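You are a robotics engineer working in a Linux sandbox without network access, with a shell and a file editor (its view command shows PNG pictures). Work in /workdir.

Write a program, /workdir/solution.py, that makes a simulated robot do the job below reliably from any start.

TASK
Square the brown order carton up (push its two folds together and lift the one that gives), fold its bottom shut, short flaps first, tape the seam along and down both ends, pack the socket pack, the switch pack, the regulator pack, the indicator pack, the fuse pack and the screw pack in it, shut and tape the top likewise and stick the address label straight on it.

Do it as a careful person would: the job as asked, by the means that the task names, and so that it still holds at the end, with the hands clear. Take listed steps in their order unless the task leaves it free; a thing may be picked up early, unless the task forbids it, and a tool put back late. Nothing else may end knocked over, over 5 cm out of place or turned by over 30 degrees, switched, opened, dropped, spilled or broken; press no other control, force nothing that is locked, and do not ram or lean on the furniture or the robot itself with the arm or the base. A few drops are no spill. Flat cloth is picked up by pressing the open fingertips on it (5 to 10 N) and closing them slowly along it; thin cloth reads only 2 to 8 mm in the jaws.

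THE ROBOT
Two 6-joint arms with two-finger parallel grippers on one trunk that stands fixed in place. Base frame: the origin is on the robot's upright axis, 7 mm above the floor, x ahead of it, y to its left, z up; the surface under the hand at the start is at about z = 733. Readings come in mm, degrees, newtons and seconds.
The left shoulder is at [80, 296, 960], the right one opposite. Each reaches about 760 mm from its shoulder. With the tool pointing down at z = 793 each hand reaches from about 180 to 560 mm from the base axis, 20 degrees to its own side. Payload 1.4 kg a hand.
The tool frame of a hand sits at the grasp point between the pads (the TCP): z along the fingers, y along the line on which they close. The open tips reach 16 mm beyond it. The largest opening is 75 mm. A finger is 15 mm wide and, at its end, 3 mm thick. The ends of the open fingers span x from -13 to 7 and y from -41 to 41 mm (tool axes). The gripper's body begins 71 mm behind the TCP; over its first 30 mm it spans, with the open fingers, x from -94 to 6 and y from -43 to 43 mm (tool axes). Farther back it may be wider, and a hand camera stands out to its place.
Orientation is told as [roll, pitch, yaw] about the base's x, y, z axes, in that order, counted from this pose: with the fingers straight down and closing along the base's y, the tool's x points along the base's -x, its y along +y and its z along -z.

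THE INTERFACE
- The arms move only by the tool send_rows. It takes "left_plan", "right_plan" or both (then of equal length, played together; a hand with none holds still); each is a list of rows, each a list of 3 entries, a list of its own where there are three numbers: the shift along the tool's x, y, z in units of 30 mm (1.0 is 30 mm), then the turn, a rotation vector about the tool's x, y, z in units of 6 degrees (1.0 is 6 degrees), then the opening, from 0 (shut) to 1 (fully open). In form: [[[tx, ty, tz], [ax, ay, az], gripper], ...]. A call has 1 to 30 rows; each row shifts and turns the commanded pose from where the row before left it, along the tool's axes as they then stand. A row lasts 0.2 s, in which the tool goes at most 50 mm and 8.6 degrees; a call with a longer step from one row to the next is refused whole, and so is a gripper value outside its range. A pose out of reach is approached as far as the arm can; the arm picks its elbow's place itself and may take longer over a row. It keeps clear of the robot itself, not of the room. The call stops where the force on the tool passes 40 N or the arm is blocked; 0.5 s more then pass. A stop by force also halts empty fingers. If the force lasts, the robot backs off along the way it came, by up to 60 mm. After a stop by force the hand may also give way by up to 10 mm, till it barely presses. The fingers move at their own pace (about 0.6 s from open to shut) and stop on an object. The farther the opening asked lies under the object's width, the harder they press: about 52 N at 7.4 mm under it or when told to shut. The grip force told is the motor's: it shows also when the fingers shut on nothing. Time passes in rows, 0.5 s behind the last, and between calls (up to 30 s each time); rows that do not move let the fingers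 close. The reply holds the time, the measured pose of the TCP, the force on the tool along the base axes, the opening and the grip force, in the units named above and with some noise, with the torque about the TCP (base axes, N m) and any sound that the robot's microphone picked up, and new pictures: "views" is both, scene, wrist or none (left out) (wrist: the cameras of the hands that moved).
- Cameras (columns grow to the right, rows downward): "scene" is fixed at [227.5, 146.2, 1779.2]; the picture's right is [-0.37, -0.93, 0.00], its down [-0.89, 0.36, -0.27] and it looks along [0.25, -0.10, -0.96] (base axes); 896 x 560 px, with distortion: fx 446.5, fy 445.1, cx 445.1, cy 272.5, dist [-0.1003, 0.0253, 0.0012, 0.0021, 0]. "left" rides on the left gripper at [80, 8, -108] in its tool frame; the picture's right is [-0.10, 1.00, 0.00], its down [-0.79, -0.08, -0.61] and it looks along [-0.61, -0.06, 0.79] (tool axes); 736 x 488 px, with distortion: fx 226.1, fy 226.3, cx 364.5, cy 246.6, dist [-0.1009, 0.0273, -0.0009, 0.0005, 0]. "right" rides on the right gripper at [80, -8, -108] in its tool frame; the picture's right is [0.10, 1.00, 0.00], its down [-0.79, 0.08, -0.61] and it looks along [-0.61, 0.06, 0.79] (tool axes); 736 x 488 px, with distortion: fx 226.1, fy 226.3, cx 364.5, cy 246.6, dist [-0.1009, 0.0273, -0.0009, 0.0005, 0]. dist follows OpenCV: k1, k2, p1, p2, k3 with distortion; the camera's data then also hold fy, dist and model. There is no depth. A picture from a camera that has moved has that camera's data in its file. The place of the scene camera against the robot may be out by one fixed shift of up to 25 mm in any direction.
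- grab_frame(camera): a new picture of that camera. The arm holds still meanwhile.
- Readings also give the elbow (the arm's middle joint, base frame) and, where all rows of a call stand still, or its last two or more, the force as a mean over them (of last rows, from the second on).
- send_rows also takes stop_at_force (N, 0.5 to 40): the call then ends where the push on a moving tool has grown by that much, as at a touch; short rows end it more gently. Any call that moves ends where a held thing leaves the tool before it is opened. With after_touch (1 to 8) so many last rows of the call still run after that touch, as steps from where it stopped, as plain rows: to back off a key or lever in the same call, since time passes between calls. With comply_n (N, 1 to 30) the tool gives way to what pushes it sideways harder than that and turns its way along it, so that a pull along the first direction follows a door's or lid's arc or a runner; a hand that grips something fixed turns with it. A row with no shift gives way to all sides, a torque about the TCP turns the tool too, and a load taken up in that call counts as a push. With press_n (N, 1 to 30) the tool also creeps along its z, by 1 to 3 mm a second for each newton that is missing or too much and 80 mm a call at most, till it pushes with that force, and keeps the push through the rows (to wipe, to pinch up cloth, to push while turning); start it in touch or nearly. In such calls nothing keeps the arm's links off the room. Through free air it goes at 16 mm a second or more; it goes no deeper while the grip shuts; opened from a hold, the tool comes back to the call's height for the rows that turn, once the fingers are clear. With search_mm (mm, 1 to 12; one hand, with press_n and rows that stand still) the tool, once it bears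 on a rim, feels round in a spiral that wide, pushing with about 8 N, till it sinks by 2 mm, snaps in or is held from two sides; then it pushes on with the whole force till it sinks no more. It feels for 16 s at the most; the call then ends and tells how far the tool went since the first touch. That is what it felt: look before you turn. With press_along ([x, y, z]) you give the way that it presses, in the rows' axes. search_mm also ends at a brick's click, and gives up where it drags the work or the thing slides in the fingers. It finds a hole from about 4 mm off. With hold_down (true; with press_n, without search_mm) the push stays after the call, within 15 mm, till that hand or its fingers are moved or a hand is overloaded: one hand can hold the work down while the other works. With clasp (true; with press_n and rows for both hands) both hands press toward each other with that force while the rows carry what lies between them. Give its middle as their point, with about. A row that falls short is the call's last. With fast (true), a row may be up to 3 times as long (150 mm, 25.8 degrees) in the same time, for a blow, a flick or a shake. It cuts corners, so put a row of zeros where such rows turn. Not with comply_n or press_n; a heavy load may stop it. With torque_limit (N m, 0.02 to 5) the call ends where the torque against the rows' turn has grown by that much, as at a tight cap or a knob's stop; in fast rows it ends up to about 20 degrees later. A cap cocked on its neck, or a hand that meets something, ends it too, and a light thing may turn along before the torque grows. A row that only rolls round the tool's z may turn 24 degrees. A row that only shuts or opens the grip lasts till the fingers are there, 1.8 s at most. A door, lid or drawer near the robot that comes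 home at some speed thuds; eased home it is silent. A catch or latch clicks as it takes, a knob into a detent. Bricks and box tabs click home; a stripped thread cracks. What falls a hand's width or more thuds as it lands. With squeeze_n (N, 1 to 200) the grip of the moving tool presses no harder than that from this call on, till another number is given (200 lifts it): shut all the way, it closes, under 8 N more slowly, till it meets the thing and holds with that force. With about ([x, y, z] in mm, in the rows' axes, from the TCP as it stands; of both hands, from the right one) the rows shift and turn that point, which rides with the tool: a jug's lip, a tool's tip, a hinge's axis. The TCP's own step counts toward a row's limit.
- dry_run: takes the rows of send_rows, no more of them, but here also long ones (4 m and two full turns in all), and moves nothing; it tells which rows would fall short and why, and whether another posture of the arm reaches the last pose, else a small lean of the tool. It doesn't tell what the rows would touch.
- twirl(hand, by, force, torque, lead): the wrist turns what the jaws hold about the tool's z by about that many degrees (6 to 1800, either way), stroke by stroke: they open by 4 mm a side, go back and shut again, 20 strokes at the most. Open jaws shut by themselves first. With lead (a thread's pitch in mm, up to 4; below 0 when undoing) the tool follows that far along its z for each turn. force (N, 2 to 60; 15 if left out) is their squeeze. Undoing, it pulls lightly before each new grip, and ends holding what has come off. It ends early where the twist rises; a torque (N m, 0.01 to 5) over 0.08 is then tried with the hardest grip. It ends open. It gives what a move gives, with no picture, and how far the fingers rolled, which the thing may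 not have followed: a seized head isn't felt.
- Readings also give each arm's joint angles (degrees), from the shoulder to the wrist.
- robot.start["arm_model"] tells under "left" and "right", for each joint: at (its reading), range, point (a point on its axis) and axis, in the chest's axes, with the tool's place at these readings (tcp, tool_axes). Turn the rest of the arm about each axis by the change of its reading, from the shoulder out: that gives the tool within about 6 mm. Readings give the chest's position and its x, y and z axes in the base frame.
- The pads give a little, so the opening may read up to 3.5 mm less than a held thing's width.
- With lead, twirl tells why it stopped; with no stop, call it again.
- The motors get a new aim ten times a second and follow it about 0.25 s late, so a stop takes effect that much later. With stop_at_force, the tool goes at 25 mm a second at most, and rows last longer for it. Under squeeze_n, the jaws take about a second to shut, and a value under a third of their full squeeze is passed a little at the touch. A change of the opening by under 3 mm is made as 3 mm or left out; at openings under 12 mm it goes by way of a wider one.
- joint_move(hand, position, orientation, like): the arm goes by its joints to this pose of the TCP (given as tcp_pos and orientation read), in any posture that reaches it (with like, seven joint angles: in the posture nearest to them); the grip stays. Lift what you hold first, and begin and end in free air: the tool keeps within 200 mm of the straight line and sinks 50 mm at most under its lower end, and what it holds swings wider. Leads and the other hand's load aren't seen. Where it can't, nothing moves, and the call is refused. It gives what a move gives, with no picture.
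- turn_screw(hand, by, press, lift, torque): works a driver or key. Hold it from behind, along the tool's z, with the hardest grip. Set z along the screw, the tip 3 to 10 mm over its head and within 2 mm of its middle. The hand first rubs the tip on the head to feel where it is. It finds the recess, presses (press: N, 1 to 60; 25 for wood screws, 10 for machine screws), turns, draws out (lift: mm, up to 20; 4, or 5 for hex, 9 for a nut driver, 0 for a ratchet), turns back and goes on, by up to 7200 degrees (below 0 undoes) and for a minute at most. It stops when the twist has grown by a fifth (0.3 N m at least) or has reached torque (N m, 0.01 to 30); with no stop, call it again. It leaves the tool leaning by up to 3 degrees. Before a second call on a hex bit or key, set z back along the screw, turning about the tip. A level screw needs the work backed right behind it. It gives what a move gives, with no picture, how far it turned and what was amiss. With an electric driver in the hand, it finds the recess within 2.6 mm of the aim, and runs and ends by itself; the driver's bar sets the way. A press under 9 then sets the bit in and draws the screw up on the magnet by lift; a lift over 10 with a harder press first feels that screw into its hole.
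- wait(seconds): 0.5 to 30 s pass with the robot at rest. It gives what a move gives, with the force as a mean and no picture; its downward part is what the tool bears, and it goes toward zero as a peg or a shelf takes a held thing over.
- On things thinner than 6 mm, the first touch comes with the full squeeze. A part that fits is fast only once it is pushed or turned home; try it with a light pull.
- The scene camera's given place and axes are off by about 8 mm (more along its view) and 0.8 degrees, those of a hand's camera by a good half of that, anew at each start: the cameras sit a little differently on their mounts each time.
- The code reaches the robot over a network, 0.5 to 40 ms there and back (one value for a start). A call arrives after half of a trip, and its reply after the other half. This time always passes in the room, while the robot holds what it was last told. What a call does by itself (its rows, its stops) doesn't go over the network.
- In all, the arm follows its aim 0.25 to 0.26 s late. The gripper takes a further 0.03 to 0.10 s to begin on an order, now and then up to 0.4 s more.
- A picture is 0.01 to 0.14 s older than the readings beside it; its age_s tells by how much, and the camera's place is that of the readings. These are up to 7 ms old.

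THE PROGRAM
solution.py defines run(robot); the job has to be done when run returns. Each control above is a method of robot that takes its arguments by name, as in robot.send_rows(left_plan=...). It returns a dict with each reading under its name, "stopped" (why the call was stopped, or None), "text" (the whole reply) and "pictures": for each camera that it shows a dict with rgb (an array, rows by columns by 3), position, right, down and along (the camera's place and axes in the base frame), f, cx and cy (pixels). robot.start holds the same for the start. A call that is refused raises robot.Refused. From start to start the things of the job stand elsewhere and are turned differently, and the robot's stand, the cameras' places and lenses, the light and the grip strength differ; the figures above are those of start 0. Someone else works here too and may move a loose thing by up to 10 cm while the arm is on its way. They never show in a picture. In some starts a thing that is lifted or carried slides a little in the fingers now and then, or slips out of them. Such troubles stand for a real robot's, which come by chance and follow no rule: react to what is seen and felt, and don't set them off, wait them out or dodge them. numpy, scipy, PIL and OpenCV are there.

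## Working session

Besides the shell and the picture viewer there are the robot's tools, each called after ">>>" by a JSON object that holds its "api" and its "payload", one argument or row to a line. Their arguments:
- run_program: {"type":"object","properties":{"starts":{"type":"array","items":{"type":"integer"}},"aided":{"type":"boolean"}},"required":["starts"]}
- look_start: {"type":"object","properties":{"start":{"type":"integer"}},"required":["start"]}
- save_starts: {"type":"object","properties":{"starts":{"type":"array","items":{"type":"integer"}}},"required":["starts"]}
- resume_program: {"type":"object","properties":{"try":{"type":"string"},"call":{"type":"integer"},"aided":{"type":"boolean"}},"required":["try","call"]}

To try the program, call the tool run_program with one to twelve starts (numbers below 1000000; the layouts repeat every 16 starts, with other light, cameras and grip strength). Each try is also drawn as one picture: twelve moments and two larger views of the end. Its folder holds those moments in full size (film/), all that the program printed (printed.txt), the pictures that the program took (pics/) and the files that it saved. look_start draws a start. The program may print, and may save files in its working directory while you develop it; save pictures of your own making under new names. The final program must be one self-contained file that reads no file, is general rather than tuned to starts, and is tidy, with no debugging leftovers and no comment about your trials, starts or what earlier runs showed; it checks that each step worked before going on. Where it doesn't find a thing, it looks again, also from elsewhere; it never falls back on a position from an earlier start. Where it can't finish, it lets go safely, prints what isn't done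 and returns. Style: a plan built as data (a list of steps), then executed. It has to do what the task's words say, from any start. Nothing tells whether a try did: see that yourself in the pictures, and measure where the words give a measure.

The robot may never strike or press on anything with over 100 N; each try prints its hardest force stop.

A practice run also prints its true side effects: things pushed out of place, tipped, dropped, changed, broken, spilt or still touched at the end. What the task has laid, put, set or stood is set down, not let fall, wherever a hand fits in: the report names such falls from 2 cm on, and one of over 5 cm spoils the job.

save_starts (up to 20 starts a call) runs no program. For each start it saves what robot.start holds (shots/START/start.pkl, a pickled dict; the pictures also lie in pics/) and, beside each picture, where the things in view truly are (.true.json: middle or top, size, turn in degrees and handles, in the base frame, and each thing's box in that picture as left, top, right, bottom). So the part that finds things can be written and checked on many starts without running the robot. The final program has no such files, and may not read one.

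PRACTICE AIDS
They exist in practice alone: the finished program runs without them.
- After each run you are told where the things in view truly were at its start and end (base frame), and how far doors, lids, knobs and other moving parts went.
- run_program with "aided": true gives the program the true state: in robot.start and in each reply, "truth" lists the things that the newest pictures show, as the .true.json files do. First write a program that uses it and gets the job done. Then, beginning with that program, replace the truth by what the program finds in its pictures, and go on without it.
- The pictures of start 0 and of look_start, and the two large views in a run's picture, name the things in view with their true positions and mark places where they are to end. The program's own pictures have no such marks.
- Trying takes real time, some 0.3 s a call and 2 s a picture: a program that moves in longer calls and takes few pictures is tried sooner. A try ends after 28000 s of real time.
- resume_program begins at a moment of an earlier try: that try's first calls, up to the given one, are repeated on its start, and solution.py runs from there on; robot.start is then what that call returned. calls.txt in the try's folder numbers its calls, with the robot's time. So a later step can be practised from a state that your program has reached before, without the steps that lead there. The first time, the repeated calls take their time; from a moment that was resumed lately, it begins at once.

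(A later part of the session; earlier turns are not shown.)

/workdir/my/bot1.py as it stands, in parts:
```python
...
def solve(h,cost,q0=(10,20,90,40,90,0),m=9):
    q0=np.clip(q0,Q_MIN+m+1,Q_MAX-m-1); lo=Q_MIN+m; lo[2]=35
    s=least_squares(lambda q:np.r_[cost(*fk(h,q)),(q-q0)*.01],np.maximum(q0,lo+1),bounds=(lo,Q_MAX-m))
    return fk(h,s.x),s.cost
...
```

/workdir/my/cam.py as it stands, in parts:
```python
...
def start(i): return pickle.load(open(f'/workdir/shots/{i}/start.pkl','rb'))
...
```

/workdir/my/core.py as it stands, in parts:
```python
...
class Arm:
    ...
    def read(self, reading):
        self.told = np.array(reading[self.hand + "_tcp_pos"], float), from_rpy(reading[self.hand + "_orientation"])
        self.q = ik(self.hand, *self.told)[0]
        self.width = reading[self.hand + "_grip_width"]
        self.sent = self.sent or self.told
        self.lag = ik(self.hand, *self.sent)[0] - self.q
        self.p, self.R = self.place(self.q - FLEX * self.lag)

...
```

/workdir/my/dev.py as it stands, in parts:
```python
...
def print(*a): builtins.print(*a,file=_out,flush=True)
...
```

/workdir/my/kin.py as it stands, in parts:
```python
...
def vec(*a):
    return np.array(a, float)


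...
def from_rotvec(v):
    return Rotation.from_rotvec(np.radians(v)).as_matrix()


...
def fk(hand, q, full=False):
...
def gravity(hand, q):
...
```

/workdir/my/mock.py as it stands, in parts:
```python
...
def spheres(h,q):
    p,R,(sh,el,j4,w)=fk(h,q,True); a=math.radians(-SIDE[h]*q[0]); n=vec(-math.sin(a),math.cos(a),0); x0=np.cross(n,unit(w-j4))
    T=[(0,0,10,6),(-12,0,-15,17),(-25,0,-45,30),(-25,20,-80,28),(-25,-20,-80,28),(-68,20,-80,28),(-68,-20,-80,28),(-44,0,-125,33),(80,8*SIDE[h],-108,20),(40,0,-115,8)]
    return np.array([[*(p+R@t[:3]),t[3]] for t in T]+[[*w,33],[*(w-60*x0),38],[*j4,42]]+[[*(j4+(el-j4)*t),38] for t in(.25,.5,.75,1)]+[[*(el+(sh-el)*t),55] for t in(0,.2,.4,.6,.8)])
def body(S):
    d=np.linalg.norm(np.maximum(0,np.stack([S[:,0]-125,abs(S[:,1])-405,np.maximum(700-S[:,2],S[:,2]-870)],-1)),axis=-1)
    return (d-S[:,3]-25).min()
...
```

```bash
cd /workdir/my; for f in e8 e10 e12 e21 e22 e25; do echo "#### $f"; cat $f.py; done; grep -vE "^   T" ../runs/019*/out.txt | cut -c1-170 | tail -30
```

```text
#### e8
def clasp_way(hand,M,C,f=0,gap=0,beta=38,up=28,t=24):
    s=SIDE[hand]; X,Y,Z=C.T; c,n=cs(t); e=Y*c-Z*n; cb,sb=cs(beta)
    return Way(M-s*(113.5+gap)*X+up*Z,tool(s*X*cb+e*sb,-e),(5,0,15),.8,s*f*X)
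def main(b):
    autocal(b)
    b.swing(left=b.jway('left',[-10,0,90,60,90,0]),right=b.jway('right',[-10,0,90,60,90,0]))
    th=lambda:180-b.robot.T['brown order carton back wall']['now']
    O,C=carton(b); W=lambda *a:O+C@vec(*a); X,Y,Z=C.T
    E=(0,13,15); R=b.arm['right']
    L=lambda x,z,f=0,lean=36:Way(W(x,0,z),rot(Y,-lean)@tool(C@vec(0,.1,-1),-Y),TIP,0,f*X-EZ*(1+.1*f)*(z<3))
    Rr=lambda x,z,f=0,x0=-110,lean=20,out=.1:Way(W(x,0,z),rot(Y,lean)@tool(C@vec(0,out,-1),-Y),E,20/75,-f*unit(W(x,0,z)-W(x0,0,4)))
    b.swing(left=L(-125,80),right=Rr(272,80))
    b.move(20,left=L(-121,2),right=Rr(269,7))
    b.move(5,left=L(-119,2,5),right=Rr(262,7,5)); b.show('push'); b.pic(); O=O-X*5
    b.move(8,right=Rr(255,70,5)); b.angles()
    span=lambda:np.linalg.norm(b.arm['left'].point()-b.arm['right'].point(E))
    for f in range(9,28,3):
        b.move(5,left=L(-113,2,f),right=Rr(255,70,f)); print(f,round(span(),1),th())
        if span()<340: return
        if th()>10: break
    else: return
    for a,dx,lz in ((35,0,2),(55,0,2),(65,10,14),(80,40,14),(95,70,14)):
        c,s=cs(a); f=min(8,2/s)
        b.move(8,left=L(-115+dx+(lz-2)*c/s,lz,f),right=Rr(110+dx+150*c,150*s+2,f,dx-110,20+(a-35)*.5,.2)); b.angles()
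    b.show(a); b.pic()
    M=W(dx,0,78.5); w=clasp_way('right',M,C); w=w.but(R=rot(Y,10)@w.R,shift=X*5)
    b.move(8,4,left=L(-115+dx,14,0),right=w.but(EZ*18)); b.angles()
    b.move(8,4,right=[w,clasp_way('right',M,C)]); b.angles()
    b.move(left=[L(-135+dx,60,0),clasp_way('left',M,C,gap=20)]); b.angles()
    b.move(5,left=clasp_way('left',M,C)); b.angles(); b.pic()
    K=lambda M,a,f=6,gap=0:{h:clasp_way(h,M,rot(-X,a)@C,f,gap) for h in HANDS}
    b.move(**K(M,0)); b.angles(); b.show('clasp')
    b.move(10,**K(M+EZ*85,0)); b.angles(); b.pic()
    M=vec(430,10,M[2]); C=rot(EZ,-90); X=C[:,0]
    for a in(30,60,90): b.move(10,4,**K(M+EZ*85,a)); b.angles()
    b.show('turned'); b.pic()
    b.move(6,**K(M+EZ*48,90)); b.angles(); b.move(**K(M+EZ*48,90,0)); b.move(6,**K(M+EZ*48,90,0,30)); b.pic(); b.angles()
#### e10
def clasp_way(hand,M,C,f=0,gap=0,beta=38,up=28,t=24):
    s=SIDE[hand]; X,Y,Z=C.T; c,n=cs(t); e=Y*c-Z*n; cb,sb=cs(beta)
    return Way(M-s*(113.5+gap)*X+up*Z,tool(s*X*cb+e*sb,-e),(5,0,15),.8,s*f*X)
def main(b):
    O,C=carton(b); O[2]=734; W=lambda *a:O+C@vec(*a); X,Y,Z=C.T
    R=b.arm['right']; L=b.arm['left']
    b.move(right=R.goal.but(force=-4*EZ-X),left=L.goal.but(force=NOTHING))
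    b.move(10,left=[L.goal.but(-25*X+4*EZ),L.goal.but(-60*X+80*EZ),L.goal.but(-140*X+130*EZ)]); b.angles()
    A=lambda a,n:R.goal.but(point=W(110+150*cs(a)[0],0,150*cs(a)[1]+6),force=-n*EZ)
    for a,n in((105,4),(115,3),(125,3),(135,2.5),(142,2.5),(125,1.5),(110,1),(95,0)):
        b.move(8,right=A(a,n)); b.angles()
    b.move(right=R.goal.but(EZ*50)); O,C=carton(b); b.angles(); X,Y,Z=C.T
    if abs(b.robot.T['brown order carton back wall']['now']-90)>12: return
    M=W(0,0,78.5)
    K=lambda M,a,f=6,gap=0:{h:clasp_way(h,M,rot(-X,a)@C,f,gap) for h in HANDS}
    b.move(**K(M+EZ*90,0,0,50)); b.move(**K(M,0,0,50)); b.move(8,**K(M,0,0,-2)); b.angles()
    b.move(**K(M,0)); b.angles(); b.show('clasp')
    b.move(10,**K(M+EZ*85,0)); b.angles(); b.pic()
    M=vec(430,10,M[2]); C=rot(EZ,-90); X=C[:,0]
    for a in(30,60,90): b.move(10,4,**K(M+EZ*85,a)); b.angles()
    b.show('turned'); b.pic()
    b.move(6,**K(M+EZ*48,90)); b.angles(); b.move(**K(M+EZ*48,90,0)); b.move(6,**K(M+EZ*48,90,0,30)); b.pic(); b.angles()
#### e12
def clasp_way(hand,M,C,f=0,gap=0,beta=12,up=0,t=10,g=.7):
    s=SIDE[hand]; X,Y,Z=C.T; c,n=cs(t); e=Y*c-Z*n; cb,sb=cs(beta)
    return Way(M-s*(113.5+gap)*X+up*Z,tool(s*X*cb+e*sb,-e),(5,0,15),g,s*f*X)
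def main(b):
    K=lambda M,a,f=7,gap=0:{h:clasp_way(h,M,rot(-X,a)@C,f,gap) for h in HANDS}
    O,C=carton(b); X=C[:,0]; M=O+78.5*EZ
    b.swing(**K(M+EZ*120,0,0,40))
    b.move(**K(M,0,0,30)); b.move(8,**K(M,0,0,-2)); b.move(**K(M,0)); b.show('clasp')
    H=lambda a:734+78.5*cs(a)[0]+128.5*cs(a)[1]
    b.move(10,**K(M+EZ*20,0)); b.angles()
    M0=M; C=rot(EZ,-90); X=C[:,0]
    for a in(10,20,35,50,70,90):
        M=M0+(vec(430,0,0)-M0)*a/90; M[2]=H(a)+18
        b.move(10,4,**K(M,a)); b.angles()
    b.show('turned'); b.pic()
    b.move(5,**K(M-EZ*18,90)); b.angles(); b.move(**K(M-EZ*18,90,0)); b.move(8,**K(M-EZ*18,90,0,30)); b.pic(); b.angles()
#### e21
def main(b):
    O,B=vec(414.1,5.9,734),rot(EZ,15); V,U,_=B.T
    def S(a,f=0,off=0,r=55):
        c,s=cs(a); cb,sb=cs(30+.27*a); out={}
        for h in HANDS:
            u=SIDE[h]*U; n=u*c+EZ*s
            out[h]=Way(O+111.75*u+178*EZ+r*(EZ*c-u*s)+(5+off)*n,tool(-u*cb-EZ*sb+.15*V,u),TIP,0,-f*n)
        return out
    b.move(**S(60)); b.move(10,**S(80,1)); b.move(10,**S(105,2.5)); b.move(10,**S(130,3.5)); b.move(10,**S(150,4)); b.angles(); b.show('over')
    b.robot.wait(seconds=25); b.move(10,**S(120,1)); b.move(10,**S(90)); b.move(10,**S(60)); b.angles()
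    def P(O,yaw,half,z,az,a=0,f=0,off=0,r=0,pitch=30):
        c,s=cs(a); out={}
        for h,k in zip(HANDS,az):
            u=SIDE[h]*rot(EZ,yaw)@EY; n=u*c+EZ*s
            out[h]=Way(O+half*u+z*EZ+r*(EZ*c-u*s)+(5+off)*n,aim(k,pitch),TIP,0,-f*n)
        return out
    Y=lambda y,z=160,**k:P(O+vec(10,-30,0)*(y-15)/15,y,111.75,z,(-75,75+y*.3),pitch=12,**k)
    b.move(**Y(15,215,off=20)); b.move(**Y(15,off=20)); b.move(8,**Y(15)); b.move(**Y(15,f=3))
    b.move(8,4,**Y(30,f=3)); b.move(**Y(30)); b.move(**Y(30,off=25)); b.move(**Y(30,240,off=35)); b.angles()
    O,B=box(b); V,U,_=B.T; yaw=rotvec(B)[2]; print(O,yaw)
    S=lambda a,f=0,off=0:P(O,yaw-90,76.75,181.5,(-90,40+a*.3),a,f,off,58,30+.1*a)
    b.move(left=[S(0,0,30)['left'].but(150*U)],right=[S(0,0,30)['right'].but(-150*U)]); b.angles()
    b.move(**S(0,0,25)); b.angles(); b.move(8,**S(0)); b.angles()
    for a,f in((12,5),(30,5.5),(50,5.5),(70,5.5),(88,6)):
        b.move(8,**S(a,f)); print(a,f); b.angles()
        if a in(30,88): b.show(a)
    b.robot.wait(seconds=20)
    for a,f in((70,2),(50,0),(35,0)): b.move(8,**S(a,f))
    b.move(**S(40,0,40)); b.pic(); b.angles(); O,B=box(b); U=B[:,1]
    Hd=lambda z,g,f,u=60:Way(O+u*U+(185+z)*EZ,aim(yaw-90,40),(5,0,15),g,-f*EZ)
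    b.move(left=Hd(85,1,0)); b.swing(right=b.jway('right',[0,10,90,60,90,0]))
    for z,g,f in((35,1,0),(22,.8,4),(10,.7,8),(0,.65,13)):
        b.move(6,left=Hd(z,g,f)); b.angles()
    b.show('hold','left'); b.pic('left')
    A=b.arm['right']
    def G(H,yaw,rev,up=0,grip=None,gx=45):
        R=rot(EZ,yaw); return Way(H+R@vec(gx,0,-5)+up*EZ,R@rot(EY,-15*rev)@rot(EZ,180*rev)@DOWN,grip=grip)
    H=vec(495,-304,763); w=G(H,2,0,gx=30)
    b.swing(right=w.but(vec(-10,0,70),R=rot(EY,-15)@w.R,grip=.8)); b.move(20,right=w); b.jaws(right=0)
    A.load=(4.5,vec(-85,15,0)); H=vec(410,-390,763)
    b.move(15,right=[G(vec(460,-304,763),2,0,40,gx=30),G(H,58,0,40,gx=30)]); b.move(8,right=G(H,58,0,gx=30)); A.load=(0,NOTHING); b.jaws(2,right=0); b.jaws(right=.8)
    b.move(right=G(H,58,0,70,gx=30)); b.swing(right=G(H,58,1,70,gx=35)); b.pic('right'); b.show('rev','right'); b.truth('gun')
    b.move(15,right=G(H,58,1,gx=35)); b.jaws(right=0); b.pic('right'); b.truth('gun'); b.show('got','right'); A.load=(4.5,vec(78,-15,20))
    b.move(15,right=G(H,58,1,100,gx=35)); b.pic('right'); b.truth('gun'); b.show('up','right')
#### e22
def main(b):
    O,B=vec(424.1,-18.8,734),rot(EZ,29); V,U,_=B.T; yaw=29
    def W(h,a,f=0,off=0,r=60):
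        c,s=cs(a); v=SIDE[h]*V; n=v*c+EZ*s
        return Way(O+76.75*v+181.5*EZ+r*(EZ*c-v*s)+(5+off)*n,aim(-90 if h=='left' else 40+a*.3,30+.1*a),TIP,0,-f*n)
    def got(h):
        d=b.arm[h].point()-O-181.5*EZ; return math.degrees(math.atan2(76.75-SIDE[h]*d@V,d[2]))+4.8
    f=dict(left=5,right=5); a=10
    for i in range(16):
        b.move(5,**{h:W(h,a,f[h]) for h in HANDS}); lag={h:a-got(h) for h in HANDS}; print(a,vec(*f.values()),vec(*lag.values())); b.angles()
        if a>=88: break
        f={h:min(12,max(2,f[h]+.2*lag[h])) for h in HANDS}
        if max(lag.values())<7: a=min(88,a+10)
    for k in(8,12): b.move(5,**{h:W(h,90,k) for h in HANDS}); b.angles()
    b.show('shut'); b.pic('left')
    b.robot.wait(seconds=20)
    for a,f in((90,4),(70,1),(50,0),(35,0)): b.move(8,**{h:W(h,a,f) for h in HANDS})
    b.move(**{h:W(h,40,0,40) for h in HANDS}); b.pic(); b.angles(); O,B=box(b); U=B[:,1]
    Hd=lambda z,g,f,u=60:Way(O+u*U+(185+z)*EZ,aim(yaw-90,40),(5,0,15),g,-f*EZ)
    b.swing(right=b.jway('right',[0,10,90,60,90,0])); b.move(left=Hd(85,1,0))
    for z,g,f in((35,1,0),(22,.8,4),(10,.7,8),(0,.65,13)):
        b.move(6,left=Hd(z,g,f)); b.angles()
    b.show('hold','left'); b.pic('left')
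    A=b.arm['right']
    def G(H,yaw,rev,up=0,grip=None,gx=45):
        R=rot(EZ,yaw); return Way(H+R@vec(gx,0,-5)+up*EZ,R@rot(EY,-15*rev)@rot(EZ,180*rev)@DOWN,grip=grip)
    H=vec(495,-304,763); w=G(H,2,0,gx=30)
    b.swing(right=w.but(vec(-10,0,70),R=rot(EY,-15)@w.R,grip=.8)); b.move(20,right=w); b.jaws(right=0)
    A.load=(4.5,vec(-85,15,0)); H=vec(410,-390,763)
    b.move(15,right=[G(vec(460,-304,763),2,0,40,gx=30),G(H,58,0,40,gx=30)]); b.move(8,right=G(H,58,0,gx=30)); A.load=(0,NOTHING); b.jaws(2,right=0); b.jaws(right=.8)
    b.move(right=G(H,58,0,70,gx=30)); b.swing(right=G(H,58,1,70,gx=35)); 
    b.move(15,right=G(H,58,1,gx=35)); b.jaws(right=0);  A.load=(4.5,vec(78,-15,20))
    b.move(15,right=G(H,58,1,100,gx=35)); b.pic('right'); b.truth('gun'); b.show('up','right')
#### e25
O,B=vec(430,-25,734),rot(EZ,46); V,U,_=B.T
Rg=rot(EY,-15)@rot(EZ,180)@DOWN; AT=Rg.T@vec(234-35,-31,8)
def GW(u,z,tau,fu=0,fz=0):
    X=-EZ*cs(tau)[0]-U*cs(tau)[1]; N=np.cross(EZ,U)
    return Way(O+u*U+(185+z)*EZ,np.column_stack([X,np.cross(N,X),N])@Rg,AT,None,fu*U+fz*EZ)
def rep(b,tag=''):
    a=b.arm['right']; T=b.robot.T; print(b.robot.n,tag,B.T@(a.point(AT)-O)-185*EZ,'F',B.T@b.reply['right_contact_force'],[T[k]['now'] for k in T if k.endswith(('front bottom flap','back bottom flap'))],T['brown order carton']['centre'] if 'brown order carton' in T else '')
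def G(H,yaw,rev,up=0,grip=None,gx=35):
    R=rot(EZ,yaw); return Way(H+R@vec(gx,0,-5)+up*EZ,R@rot(EY,-15*rev)@rot(EZ,180*rev)@DOWN,grip=grip)
def fetch(b):
    A=b.arm['right']
    H=vec(495,-304,763); w=G(H,2,0,gx=30)
    b.swing(right=w.but(vec(-10,0,70),R=rot(EY,-15)@w.R,grip=.8))
    b.move(20,right=w); b.jaws(right=0)
    A.load=(4.5,vec(-85,15,0)); H=vec(410,-390,763)
    b.move(15,right=[G(vec(460,-304,763),2,0,40,gx=30),G(H,58,0,40,gx=30)]); b.move(8,right=G(H,58,0,gx=30)); A.load=(0,NOTHING); b.jaws(2,right=0); b.jaws(right=.8)
    b.move(right=G(H,58,0,70,gx=30)); b.swing(right=G(H,58,1,70))
    b.move(15,right=G(H,58,1)); b.jaws(right=0); A.load=(4.5,vec(78,-15,20))
    b.move(15,right=G(H,58,1,100)); b.pic('right'); b.truth('gun'); b.show('up','right')
def main(b):
    global O,B,V,U,GUNIN
    def Y(y,z=160,off=0,f=0):
        return {h:Way(vec(425.5,-21.5,734)+vec(4.5,-3.5,0)*(y>30)+(81.75+off)*v+z*EZ,aim(k,15),TIP,0,-f*v) for h,k in zip(HANDS,(-95,50)) for v in [SIDE[h]*rot(EZ,y)@EX]}
    b.move(**Y(29,230,30)); b.move(**Y(29,160,20)); b.move(6,**Y(29)); b.move(**Y(29,f=3)); b.move(6,3,**Y(46,f=3)); b.move(**Y(46)); b.move(**Y(46,off=25)); b.move(**Y(46,260,off=35)); b.angles()
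    if 'Mock' not in str(b.robot.robot): O,B=box(b); V,U,_=B.T; O=O-3*U
    print(O,rotvec(B))
    Hd=lambda z,g,f,u=70:Way(O+u*U+(185+z)*EZ,aim(-44,35),(5,0,15),g,-f*EZ)
    b.swing(right=b.jway('right',[0,10,90,60,90,0])); b.move(left=Hd(85,1,0))
    b.move(6,left=[Hd(*k) for k in((35,1,0),(22,.8,4),(10,.7,8),(0,.65,13))]); b.angles()
    fetch(b); GUNIN=1
    b.swing(25,4,right=b.jway('right',[-30,10,90,10,60,0])); b.swing(25,4,right=GW(-200,0,-12)); b.move(15,right=[GW(-170,-50,-12),GW(-135,-50,-12)])
    def go(*ws):
        for w in ws: b.move(4,2,right=GW(*w)); rep(b,w)
    go((-126.5,-50,-12,1),(-126.5,-50,-12,2),(-126.5,-50,-12,3),(-126.5,-30,-12,3,1),(-126.5,-12,-12,2,1),(-126.5,-2,-12,1.5,0),(-124,5,-12,1,-1),(-120,11,-12,.5,-2),(-113,13,-12,.3,-4),(-100,13,-12,.3,-6),(-90,13,-12,.3,-6))
    go(*[(-90+i*10,13,-12+i*5,.3,-6) for i in range(1,7)])
    L=b.arm['left']; Hs=lambda z,f=0,u=40:Way(O+u*U+60*V+(187+z)*EZ,aim(-102,30),(5,0,15),0,-f*EZ)
    b.move(10,left=[L.goal.but(force=NOTHING),L.goal.but(25*EZ+20*U,force=NOTHING,grip=0)]); rep(b,'left off'); b.pic('left')
    b.move(10,left=[Hs(25,0,70),Hs(15),Hs(0),Hs(0,12)]); rep(b,'left side')
    go((0,13,28,.3,-6),(40,13,42,.3,-6),(80,13,52,.3,-6),(105,13,55,.3,-4),(113,13,55,0,-2),(122,9,56,-.3,-1),(126.5,0,57,-1,-.5),(126.5,-15,58,-2,-.5),(126.5,-35,58,-3,-.5),(126.5,-50,58,-3,-.5))
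    b.pic(); b.pic('left')
    go((126.5,-50,52,-2),(126.5,-50,46,-2),(126.5,-50,40,-2),(130,-50,40),(145,-50,40),(165,-40,40)); b.pic(); b.pic('left')
   A 19 lw=94 [([492.0, 13.0, 736.0], -88.0, 0)]
   A 20 lw=106 [([492.0, 13.0, 736.0], -88.0, 0)]
   A 21 lw=116 [([492.0, 13.0, 736.0], -88.0, 0)]
   A 22 lw=127 [([492.0, 13.0, 736.0], -88.0, 0)]
   A 23 lw=135 [([495.0, 20.0, 736.0], -87.0, 0)]
   A 24 lw=135 [([501.0, 35.0, 736.0], -86.0, 0)]
   A 25 lw=122 [([498.0, 35.0, 736.0], -87.0, 0)]
   A 26 lw=105 [([498.0, 35.0, 736.0], -87.0, 0)]
   A 27 lw=90 [([499.0, 35.0, 736.0], -87.0, 0)]
   A 29 lw=84 [([498.0, 35.0, 736.0], -87.0, 0)]
   A 32 lw=87 [([500.0, 40.0, 736.0], -87.0, 0)]
   A 33 lw=90 [([499.0, 37.0, 736.0], -87.0, 0)]
33 clasp l [489.3 149.2 839.8] err [-2.8  0.9 -0.7] [-0.  -0.2  0.3] F [-0.1  4.9  1.8] q [ -3  48 131 -66  39  91] g 59.6
33 clasp r [504.8 -78.6 839. ] err [ 0.8 -0.2 -1.5] [-0.   0.3 -0.4] F [-0.1 -5.   1. ] q [  7  52 116 -53  41  90] g 59.6
   A 34 lw=90 [([496.0, 36.0, 817.0], -87.0, 1)]
   A 36 lw=78 [([465.0, 56.0, 736.0], -92.0, 0)]
   A 37 lw=78 [([465.0, 56.0, 736.0], -92.0, 0)]
   A 38 lw=78 [([465.0, 56.0, 736.0], -92.0, 0)]
38 turned l [456.2 108.4 914. ] err [ -1.8 -15.1  16.5] [-3.6 -0.9 -0.3] F [-3.6 -0.5  2.7] q [ 2 49 78 76 35 91] g 59.6
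38 turned r [453.5 -88.  906.1] err [-4.5 15.5  8.6] [ 2.3 -0.2  1. ] F [-4.4  0.3  1. ] q [ 5 53 70 81 33 92] g 59.6
   A 40 lw=75 [([465.0, 56.0, 739.0], -92.0, 3)]
   A 43 lw=90 [([465.0, 56.0, 740.0], -92.0, 4)]
```

```bash
cd /workdir/my; cat > an18.py <<'E'
from kin import *
from mock import spheres,body
exec(open('core.py').read())
np.set_printoptions(precision=1,suppress=True,linewidth=200)
rng=np.random.default_rng(1); h='right'
SIG=np.r_[[1,2,2,5,2,2],[.1,.1,.3,.3],[8,8,8,1,1],[5,5,5,.4,.4,.4]]
CR=np.array([[.1,1,0],[-.79,.08,-.61],[-.61,.06,.79]]); CP=vec(80,-8,-108)
def place(q,x):
    p,R=fk(h,q+x[:6]+np.r_[0,x[6:10],0]*gravity(h,q)); f=vec(60,-300,900); B=from_rotvec(np.r_[x[13:15],0]); return f+x[10:13]+B@(p-f),B@R
LM=np.array([[320,180,745],[570,180,745],[320,-170,745],[570,-170,745],[450,0,745],[500,-260,780],[500,280,760],[500,-430,800]],float)
def pix(q,x):
    p,R=place(q,x); X=(LM-p-R@(CP+x[15:18]))@R@from_rotvec(x[18:21])@CR.T; u=X[:,:2]/np.maximum(X[:,2:],1); r2=(u*u).sum(1,keepdims=True)
    return 226*u*(1-.1*r2+.027*r2*r2)
def jac(f): f0=f(0*SIG); return np.array([(f(np.eye(21)[i]*SIG*.01)-f0).ravel()*100 for i in range(21)]).T
C=[]
while len(C)<500:
    q=rng.uniform([-35,-25,50,-70,20,-108],[70,60,150,80,160,108]); S=spheres(h,q)
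    if (S[:13,2]-S[:13,3]).min()<860 or (S[:,0]+S[:,3]).max()>590 or (S[:,1]+S[:,3]).max()>-15 or (S[:,1]-S[:,3]).min()<-570 or body(S[:15])<15 or np.hypot(*(S[:13,:2]-(60,-300)).T).min()<190: continue
    u=pix(q,0*SIG); ok=(abs(u[:,0])<340)&(abs(u[:,1])<225)&~((u[:,1]>-35)&(abs(u[:,0])<170))
    if ok[:5].sum()<4: continue
    J=jac(lambda x:pix(q,x)[ok]); N=J[:,:6]/SIG[:6]*.08
    C.append((q,J.T@np.linalg.solve(N@N.T+.36*np.eye(len(J)),J)))
WQ=[[3,24,88,1,45,-5],[45,-4,107,3,92,-28],[82,16,105,-14,137,-45],[-3,48,131,-66,39,91],[5,53,70,81,33,92],[41,10,117,1,89,0],[-15,46,144,-75,109,94],[10,40,100,45,80,0],[0,70,60,0,90,0],[30,50,80,50,90,-60]]
W=sum((lambda J:J.T@J)(jac(lambda x:place(vec(*q),x)[0])) for q in WQ)/len(WQ)
cost=lambda I:np.trace(np.linalg.solve(I,W))
for n in(8,12,16):
    sel=[]
    for it in range(4*n):
        if len(sel)==n: sel.pop(0)
        I=np.eye(21)+sum(C[i][1] for i in sel); sel.append(min((i for i in range(len(C)) if i not in sel),key=lambda i:cost(I+C[i][1])))
    Q=sorted([C[i][0] for i in sel],key=lambda q:q[5])
    print(n,cost(np.eye(21)+sum(C[i][1] for i in sel))**.5)
    if n==12:
        print([q.round().astype(int).tolist() for q in Q])
        for a,b in zip(Q,Q[1:]):
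            S=np.array([spheres(h,a+(b-a)*t) for t in np.linspace(0,1,15)]); print(vec((S[:,:13,2]-S[:,:13,3]).min(),(S[...,0]+S[...,3]).max(),(S[...,1]+S[...,3]).max(),min(body(s[:15]) for s in S)))
E
timeout 500 python3 an18.py; python3 - <<'E'
from cam import *
for i in range(16):
    s=start(i); print(i,[int(x) for x in s['left_tcp_pos']],[int(x) for x in s['left_joint angles']],[int(x) for x in s['right_tcp_pos']],[int(x) for x in s['right_joint angles']],[int(x) for x in s['pictures']['scene']['position']],int(s['pictures']['scene']['f']),int(s['pictures']['left']['f']))
E
```

```text
0 [320, 230, 1001] [12, 8, 0, 90, 80, 89, 12] [258, -73, 1003] [42, 14, 0, 83, 83, 89, 42] [227, 146, 1779] 446 226
1 [232, 495, 1019] [-41, 4, 0, 91, 84, 90, -41] [266, -63, 958] [43, 15, 0, 91, 72, 90, 43] [144, 524, 1712] 510 226
2 [277, 281, 1023] [4, -1, 0, 96, 85, 90, 4] [273, -16, 964] [48, 24, 0, 77, 77, 90, 47] [61, 1005, 1688] 706 226
3 [306, 251, 954] [9, 4, 0, 105, 69, 90, 9] [325, -78, 955] [35, 23, 0, 81, 74, 90, 35] [-89, 1292, 1790] 706 226
4 [278, 379, 1007] [-16, 0, 0, 98, 80, 90, -17] [270, 23, 963] [51, 32, 0, 67, 80, 89, 51] [347, -460, 1685] 507 226
5 [350, 340, 962] [-6, 14, 0, 92, 73, 90, -7] [271, 1, 969] [49, 27, 0, 72, 79, 89, 49] [261, -447, 1651] 479 226
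6 [298, 256, 955] [8, 3, 0, 106, 70, 89, 8] [271, -8, 958] [48, 25, 0, 77, 76, 89, 48] [144, -476, 1647] 494 226
7 [259, 297, 947] [1, -6, 0, 117, 67, 90, 0] [270, 37, 947] [53, 34, 0, 66, 78, 90, 52] [32, 913, 1463] 637 226
8 [336, 363, 963] [-10, 11, 0, 95, 72, 90, -11] [271, -17, 964] [47, 24, 0, 78, 76, 89, 47] [200, 1145, 1556] 706 226
9 [352, 180, 949] [19, 18, 0, 90, 70, 89, 19] [254, -91, 1011] [41, 10, 0, 85, 84, 89, 40] [-10, 1214, 1961] 706 226
10 [270, 577, 951] [-47, 22, 0, 83, 72, 91, -46] [266, -41, 984] [45, 20, 0, 79, 81, 89, 45] [287, 651, 1672] 653 226
11 [157, 542, 962] [-59, 1, 0, 107, 70, 90, -59] [273, 11, 962] [50, 29, 0, 70, 79, 90, 50] [120, 644, 1672] 556 226
12 [304, 249, 959] [9, 4, 0, 104, 70, 89, 9] [273, -18, 958] [47, 24, 0, 79, 75, 90, 47] [182, 120, 1881] 580 226
13 [184, 525, 994] [-52, 1, 0, 99, 78, 90, -52] [269, -17, 959] [47, 24, 0, 79, 76, 89, 47] [209, 670, 1612] 559 226
14 [288, 271, 1020] [6, 1, 0, 94, 84, 90, 6] [273, -22, 958] [47, 23, 0, 80, 75, 90, 47] [96, 938, 1850] 706 226
15 [250, 308, 1024] [-1, -7, 0, 101, 85, 90, -1] [269, 35, 957] [52, 34, 0, 64, 80, 89, 52] [9, 1151, 1554] 706 226Traceback (most recent call last):
  File "/workdir/my/an18.py", line 3, in <module>
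    exec(open('core.py').read())
         ~~~~^^^^^^^^^^^
FileNotFoundError: [Errno 2] No such file or directory: 'core.py'
```

```bash
cd /workdir; ls my; cat my/kin.py; cat my/core.py
```

```text
all16.png
an1.py
an10.py
an11.py
an12.py
an13.py
an14.py
an15.py
an16.py
an17.py
an18.py
an2.py
an3.py
an4.py
an5.py
an6.py
an6b.py
an7.py
an8.py
an9.py
board.png
bot0.py
bot1.py
cal0.py
cam.py
core.py
dev.py
e0.py
e1.py
e10.py
e11.py
e12.py
e13.py
e14.py
e15.py
e16.py
e17.py
e18.py
e19.py
e2.py
e20.py
e21.py
e22.py
e23.py
e24.py
e25.py
e26.py
e27.py
e28.py
e29.py
e3.py
e30.py
e31.py
e4.py
e5.py
e6.py
e7.py
e8.py
e9.py
kin.py
last.sh
lay.py
m.png
m10.pkl
m2.pkl
m2.png
m5.pkl
mk.py
mock.py
mont.py
o10.txt
o2.txt
o5.txt
old
ortho16.png
tp.py
import math
import numpy as np
from scipy.spatial.transform import Rotation

SIDE = {"left": 1.0, "right": -1.0}
Q_MIN = np.array([-148.0, -88.0, 2.0, -88.0, 2.0, -118.0])
Q_MAX = np.array([173.0, 118.0, 175.0, 88.0, 178.0, 118.0])
UPPER, FORE, FORE_BEND, WRIST, HAND, CRANK = 264.0, 252.24, math.radians(13.76), 74.0, 166.3, 44.0
DOWN = np.diag([-1.0, 1.0, -1.0])
EX, EY, EZ = np.eye(3)


def vec(*a):
    return np.array(a, float)


def unit(v):
    v = np.asarray(v, float)
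    return v / max(np.linalg.norm(v), 1e-9)


def rot(axis, deg):
    return Rotation.from_rotvec(unit(axis) * math.radians(deg)).as_matrix()


def rotvec(R):
    return np.degrees(Rotation.from_matrix(R).as_rotvec())


def from_rotvec(v):
    return Rotation.from_rotvec(np.radians(v)).as_matrix()


def from_rpy(rpy):
    return Rotation.from_euler("xyz", rpy, degrees=True).as_matrix() @ DOWN


def to_rpy(R):
    return Rotation.from_matrix(R @ DOWN).as_euler("xyz", degrees=True)


def tool(z, x):
    z = unit(z)
    y = unit(np.cross(z, x))
    return np.column_stack([np.cross(y, z), y, z])


def fk(hand, q, full=False):
    s = SIDE[hand]
    q1, q2, q3, q4, q5, q6 = np.radians(q)
    a = -s * q1
    r, n = vec(math.cos(a), math.sin(a), 0), vec(-math.sin(a), math.cos(a), 0)
    way = lambda t: r * math.sin(t) + EZ * math.cos(t)
    sh = vec(60, 300 * s, 960) + 20 * r
    el = sh + UPPER * way(q2)
    j4 = el + FORE * way(q2 + q3 - FORE_BEND)
    d = way(q2 + q3 + q4)
    w = j4 + WRIST * d
    b = q5 - math.pi / 2
    z = d * math.cos(b) + n * math.sin(b) * s
    x0 = np.cross(n, d)
    y0 = np.cross(z, x0)
    c = -s * q6
    x = x0 * math.cos(c) + y0 * math.sin(c)
    R = np.column_stack([x, np.cross(z, x), z])
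    p = w + HAND * z + CRANK * x
    return (p, R, [sh, el, j4, w]) if full else (p, R)


def ik(hand, p, R):
    s = SIDE[hand]
    x, z = R[:, 0], R[:, 2]
    w = p - HAND * z - CRANK * x - vec(60, 300 * s, 960)
    a = math.atan2(w[1], w[0])
    r, n = vec(math.cos(a), math.sin(a), 0), vec(-math.sin(a), math.cos(a), 0)
    t = math.atan2(z @ r, z[2]) % (2 * math.pi)
    d = r * math.sin(t) + EZ * math.cos(t)
    q5 = math.pi / 2 + s * math.asin(max(-1, min(1, z @ n)))
    x0 = np.cross(n, d)
    q6 = -s * math.atan2(x @ np.cross(z, x0), x @ x0)
    u, v = w @ r - 20 - WRIST * math.sin(t), w[2] - WRIST * math.cos(t)
    L = math.hypot(u, v)
    c = (L * L - UPPER ** 2 - FORE ** 2) / (2 * UPPER * FORE)
    e = math.acos(max(-1, min(1, c)))
    q2 = math.atan2(u, v) - math.atan2(FORE * math.sin(e), UPPER + FORE * math.cos(e))
    q3 = e + FORE_BEND
    q = np.degrees([-s * a, q2, q3, t - q2 - q3, q5, q6])
    margin = min((q - Q_MIN).min(), (Q_MAX - q).min(), UPPER + FORE - L)
    return q, margin


def gravity(hand, q):
    p, R, (sh, el, j4, w) = fk(hand, q, True)
    s = SIDE[hand]
    a = math.radians(-s * q[0])
    n = vec(-math.sin(a), math.cos(a), 0)
    axes = [(sh, EZ), (sh, n), (el, n), (j4, n), (w, s * np.cross(unit(w - j4), n)), (w, -s * R[:, 2])]
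    masses = [(1, 1.47, (sh + el) / 2), (2, .98, (el + j4) / 2), (3, .47, (j4 + w) / 2), (4, .4, w + R[:, 2] * 25), (5, .7, w + R[:, 2] * 75)]
    return np.array([sum(np.cross(x - o, -EZ * m * 9.81e-3) @ a for k, m, x in masses if k >= j) for j, (o, a) in enumerate(axes)])
HANDS = ("left", "right")
TIP = vec(0, 0, 15)
STIFFNESS = np.radians([80, 80, 80, 10, 10, 10])
FRICTION = vec(.28, .62, .56, .5, .45, .4)
FLEX = vec(.04, .04, .04, .1, .1, .1)
NOTHING = np.zeros(3)


def joint_torques(hand, q, force, at):
    p, R, (sh, el, j4, w) = fk(hand, q, True)
    s = SIDE[hand]
    a = math.radians(-s * q[0])
    n = vec(-math.sin(a), math.cos(a), 0)
    origins = np.array([sh - 20 * vec(n[1], -n[0], 0), sh, el, j4, w, w])
    axes = np.array([-s * EZ, n, n, n, s * np.cross(unit(w - j4), n), -s * R[:, 2]])
    return (np.cross(p + R @ at - origins, force) * axes).sum(1) / 1000


class Way:
    def __init__(self, point, R, at=NOTHING, grip=None, force=NOTHING):
        self.R, self.at, self.grip, self.force = R, np.array(at, float), grip, np.array(force, float)
        self.point = np.array(point, float)
        self.p = self.point - R @ self.at

    def but(self, shift=NOTHING, **changes):
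        return Way(**{**dict(point=self.point + shift, R=self.R, at=self.at, grip=self.grip, force=self.force), **changes})

    def toward(self, other, t):
        start = self.p + self.R @ other.at
        R = from_rotvec(rotvec(other.R @ self.R.T) * t) @ self.R
        return Way(start + (other.point - start) * t, R, other.at, other.grip, self.force + (other.force - self.force) * t)


def angle(R, S):
    return float(np.linalg.norm(rotvec(R @ S.T)))


class Arm:
    def __init__(self, hand, reading):
        self.hand = hand
        self.offset, self.sag, self.base, self.mount = np.zeros((4, 6))
        self.load = (0.0, NOTHING)
        self.lead = np.zeros(6)
        self.sent = None
        self.read(reading)
        self.grip = min(1.0, self.width / 75)
        self.rest()

    def read(self, reading):
        self.told = np.array(reading[self.hand + "_tcp_pos"], float), from_rpy(reading[self.hand + "_orientation"])
        self.q = ik(self.hand, *self.told)[0]
        self.width = reading[self.hand + "_grip_width"]
        self.sent = self.sent or self.told
        self.lag = ik(self.hand, *self.sent)[0] - self.q
        self.p, self.R = self.place(self.q - FLEX * self.lag)

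    def rest(self):
        self.p, self.R = self.place(self.q - FLEX * self.lag)
        self.goal = Way(self.p, self.R)
        self.q_goal = self.q.copy()

    def place(self, q):
        p, R = fk(self.hand, q + self.offset + self.sag * gravity(self.hand, q))
        foot, B = vec(60, 300 * SIDE[self.hand], 900), from_rotvec(self.base[3:])
        return foot + self.base[:3] + B @ (p - foot), B @ R

    def joints(self, way):
        foot, B = vec(60, 300 * SIDE[self.hand], 900), from_rotvec(self.base[3:])
        q, margin = ik(self.hand, foot + B.T @ (way.p - foot - self.base[:3]), B.T @ way.R)
        q = q - self.offset
        return q - self.sag * gravity(self.hand, q)

    def strain(self, q, way):
        torque = joint_torques(self.hand, q, way.force, way.at) + joint_torques(self.hand, q, EZ * self.load[0], self.load[1])
        return torque / STIFFNESS * (1 + FLEX)

    def point(self, at=TIP):
        return self.p + self.R @ at

    def aims(self, ways):
        aims, worst = [ik(self.hand, *self.sent)[0]], (0,)
        for way in ways:
            q = self.joints(way)
            self.lead = np.clip(self.lead + 3 * (q - self.q_goal), -FRICTION, FRICTION)
            self.q_goal, self.goal = q, way
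            aim = q + self.strain(q, way) + self.lead
            aims.append(np.clip(aim, Q_MIN + vec(0, 0, 20, 0, 2, 0), Q_MAX))
            worst = max(worst, (abs(aims[-1] - aim).max(), tuple(aim.round()), tuple(way.point.round())))  #DEV
        if worst[0] > .5: print('  !limit', self.hand, *map(np.array, worst[1:]))  #DEV
        return aims

    def stride(self, qa, qb):
        (p, R), (r, S) = fk(self.hand, qa), fk(self.hand, qb)
        return max(np.linalg.norm(p - r) / 46, angle(R, S) / 8)

    def row(self, q, grip):
        (p0, R0), (p, R) = self.sent, fk(self.hand, q)
        self.sent = p, R
        self.grip = self.grip if grip is None else grip
        return [(R0.T @ (p - p0) / 30).tolist(), (rotvec(R0.T @ R) / 6).tolist(), float(self.grip)]

    def steps(self, a, b, speed, turn):
        strain = self.strain(self.joints(b), b) - self.strain(self.joints(a), a)
        far = max(np.linalg.norm(b.p - a.p), np.linalg.norm(b.point - a.p - a.R @ b.at))
        return max(1, math.ceil(max(far / speed, angle(a.R, b.R) / turn) + abs(strain * vec(3, 3, 3, 1, 1, 1)).max() / 3))

    def swing(self, a, b, speed, turn):
        qa, qb = self.joints(a), self.joints(b)
        poses = [self.place(qa + (qb - qa) * i / 12) for i in range(13)]
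        pace = max(max(np.linalg.norm(u[0] - v[0]) / speed, angle(u[1], v[1]) / turn) for u, v in zip(poses, poses[1:]))
        n = max(1, math.ceil(12 * pace))
        ways = [Way(*self.place(qa + (qb - qa) * i / n), grip=b.grip) for i in range(1, n + 1)]
        return ways[:-1] + [b.but(ways[-1].p - b.p)]


class Rig:
    def __init__(self, robot):
        self.robot = robot
        self.reply = robot.start
        self.arm = {hand: Arm(hand, robot.start) for hand in HANDS}

    def take(self, reply):
        self.reply = reply
        for arm in self.arm.values():
            arm.read(reply)

    def play(self, paths, **options):
        n = max(map(len, paths.values()))
        paths = {hand: (path + path[-1:] * n)[:n] for hand, path in paths.items()}
        aims = {hand: self.arm[hand].aims(path) for hand, path in paths.items()}
        beats = []
        for i in range(n):
            stride = max(self.arm[hand].stride(q[i], q[i + 1]) for hand, q in aims.items())
            parts = 1 if stride < 1 else math.ceil(1.3 * stride)
            beats += [(i, (k + 1) / parts) for k in range(parts)]
        for first in range(0, len(beats), 30):
            plans = {hand + "_plan": [self.arm[hand].row(q[i] + (q[i + 1] - q[i]) * t, paths[hand][i].grip) for i, t in beats[first:first + 30]] for hand, q in aims.items()}
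            self.take(self.robot.send_rows(**plans, **options))
            if self.reply["stopped"]:
                for hand in HANDS:
                    self.arm[hand].sent = self.arm[hand].told
                    self.arm[hand].read(self.reply)
                    self.arm[hand].rest()
                return False
        return True

    def move(self, speed=30, turn=6, options={}, **routes):
        routes = {hand: [self.arm[hand].goal] + (route if isinstance(route, list) else [route]) for hand, route in routes.items()}
        paths = {hand: [] for hand in routes}
        for i in range(1, max(map(len, routes.values()))):
            legs = {hand: (route[min(i - 1, len(route) - 1)], route[min(i, len(route) - 1)]) for hand, route in routes.items()}
            n = max(self.arm[hand].steps(a, b, speed, turn) for hand, (a, b) in legs.items())
            for hand, (a, b) in legs.items():
                paths[hand] += [a.toward(b, (k + 1) / n) for k in range(n)]
        return self.play(paths, **options)

    def swing(self, speed=36, turn=6.5, **targets):
        return self.play({hand: self.arm[hand].swing(self.arm[hand].goal, way, speed, turn) for hand, way in targets.items()})

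    def jaws(self, rows=4, options={}, **grips):
        return self.play({hand: [self.arm[hand].goal.but(grip=grip)] * rows for hand, grip in grips.items()}, **options)
```

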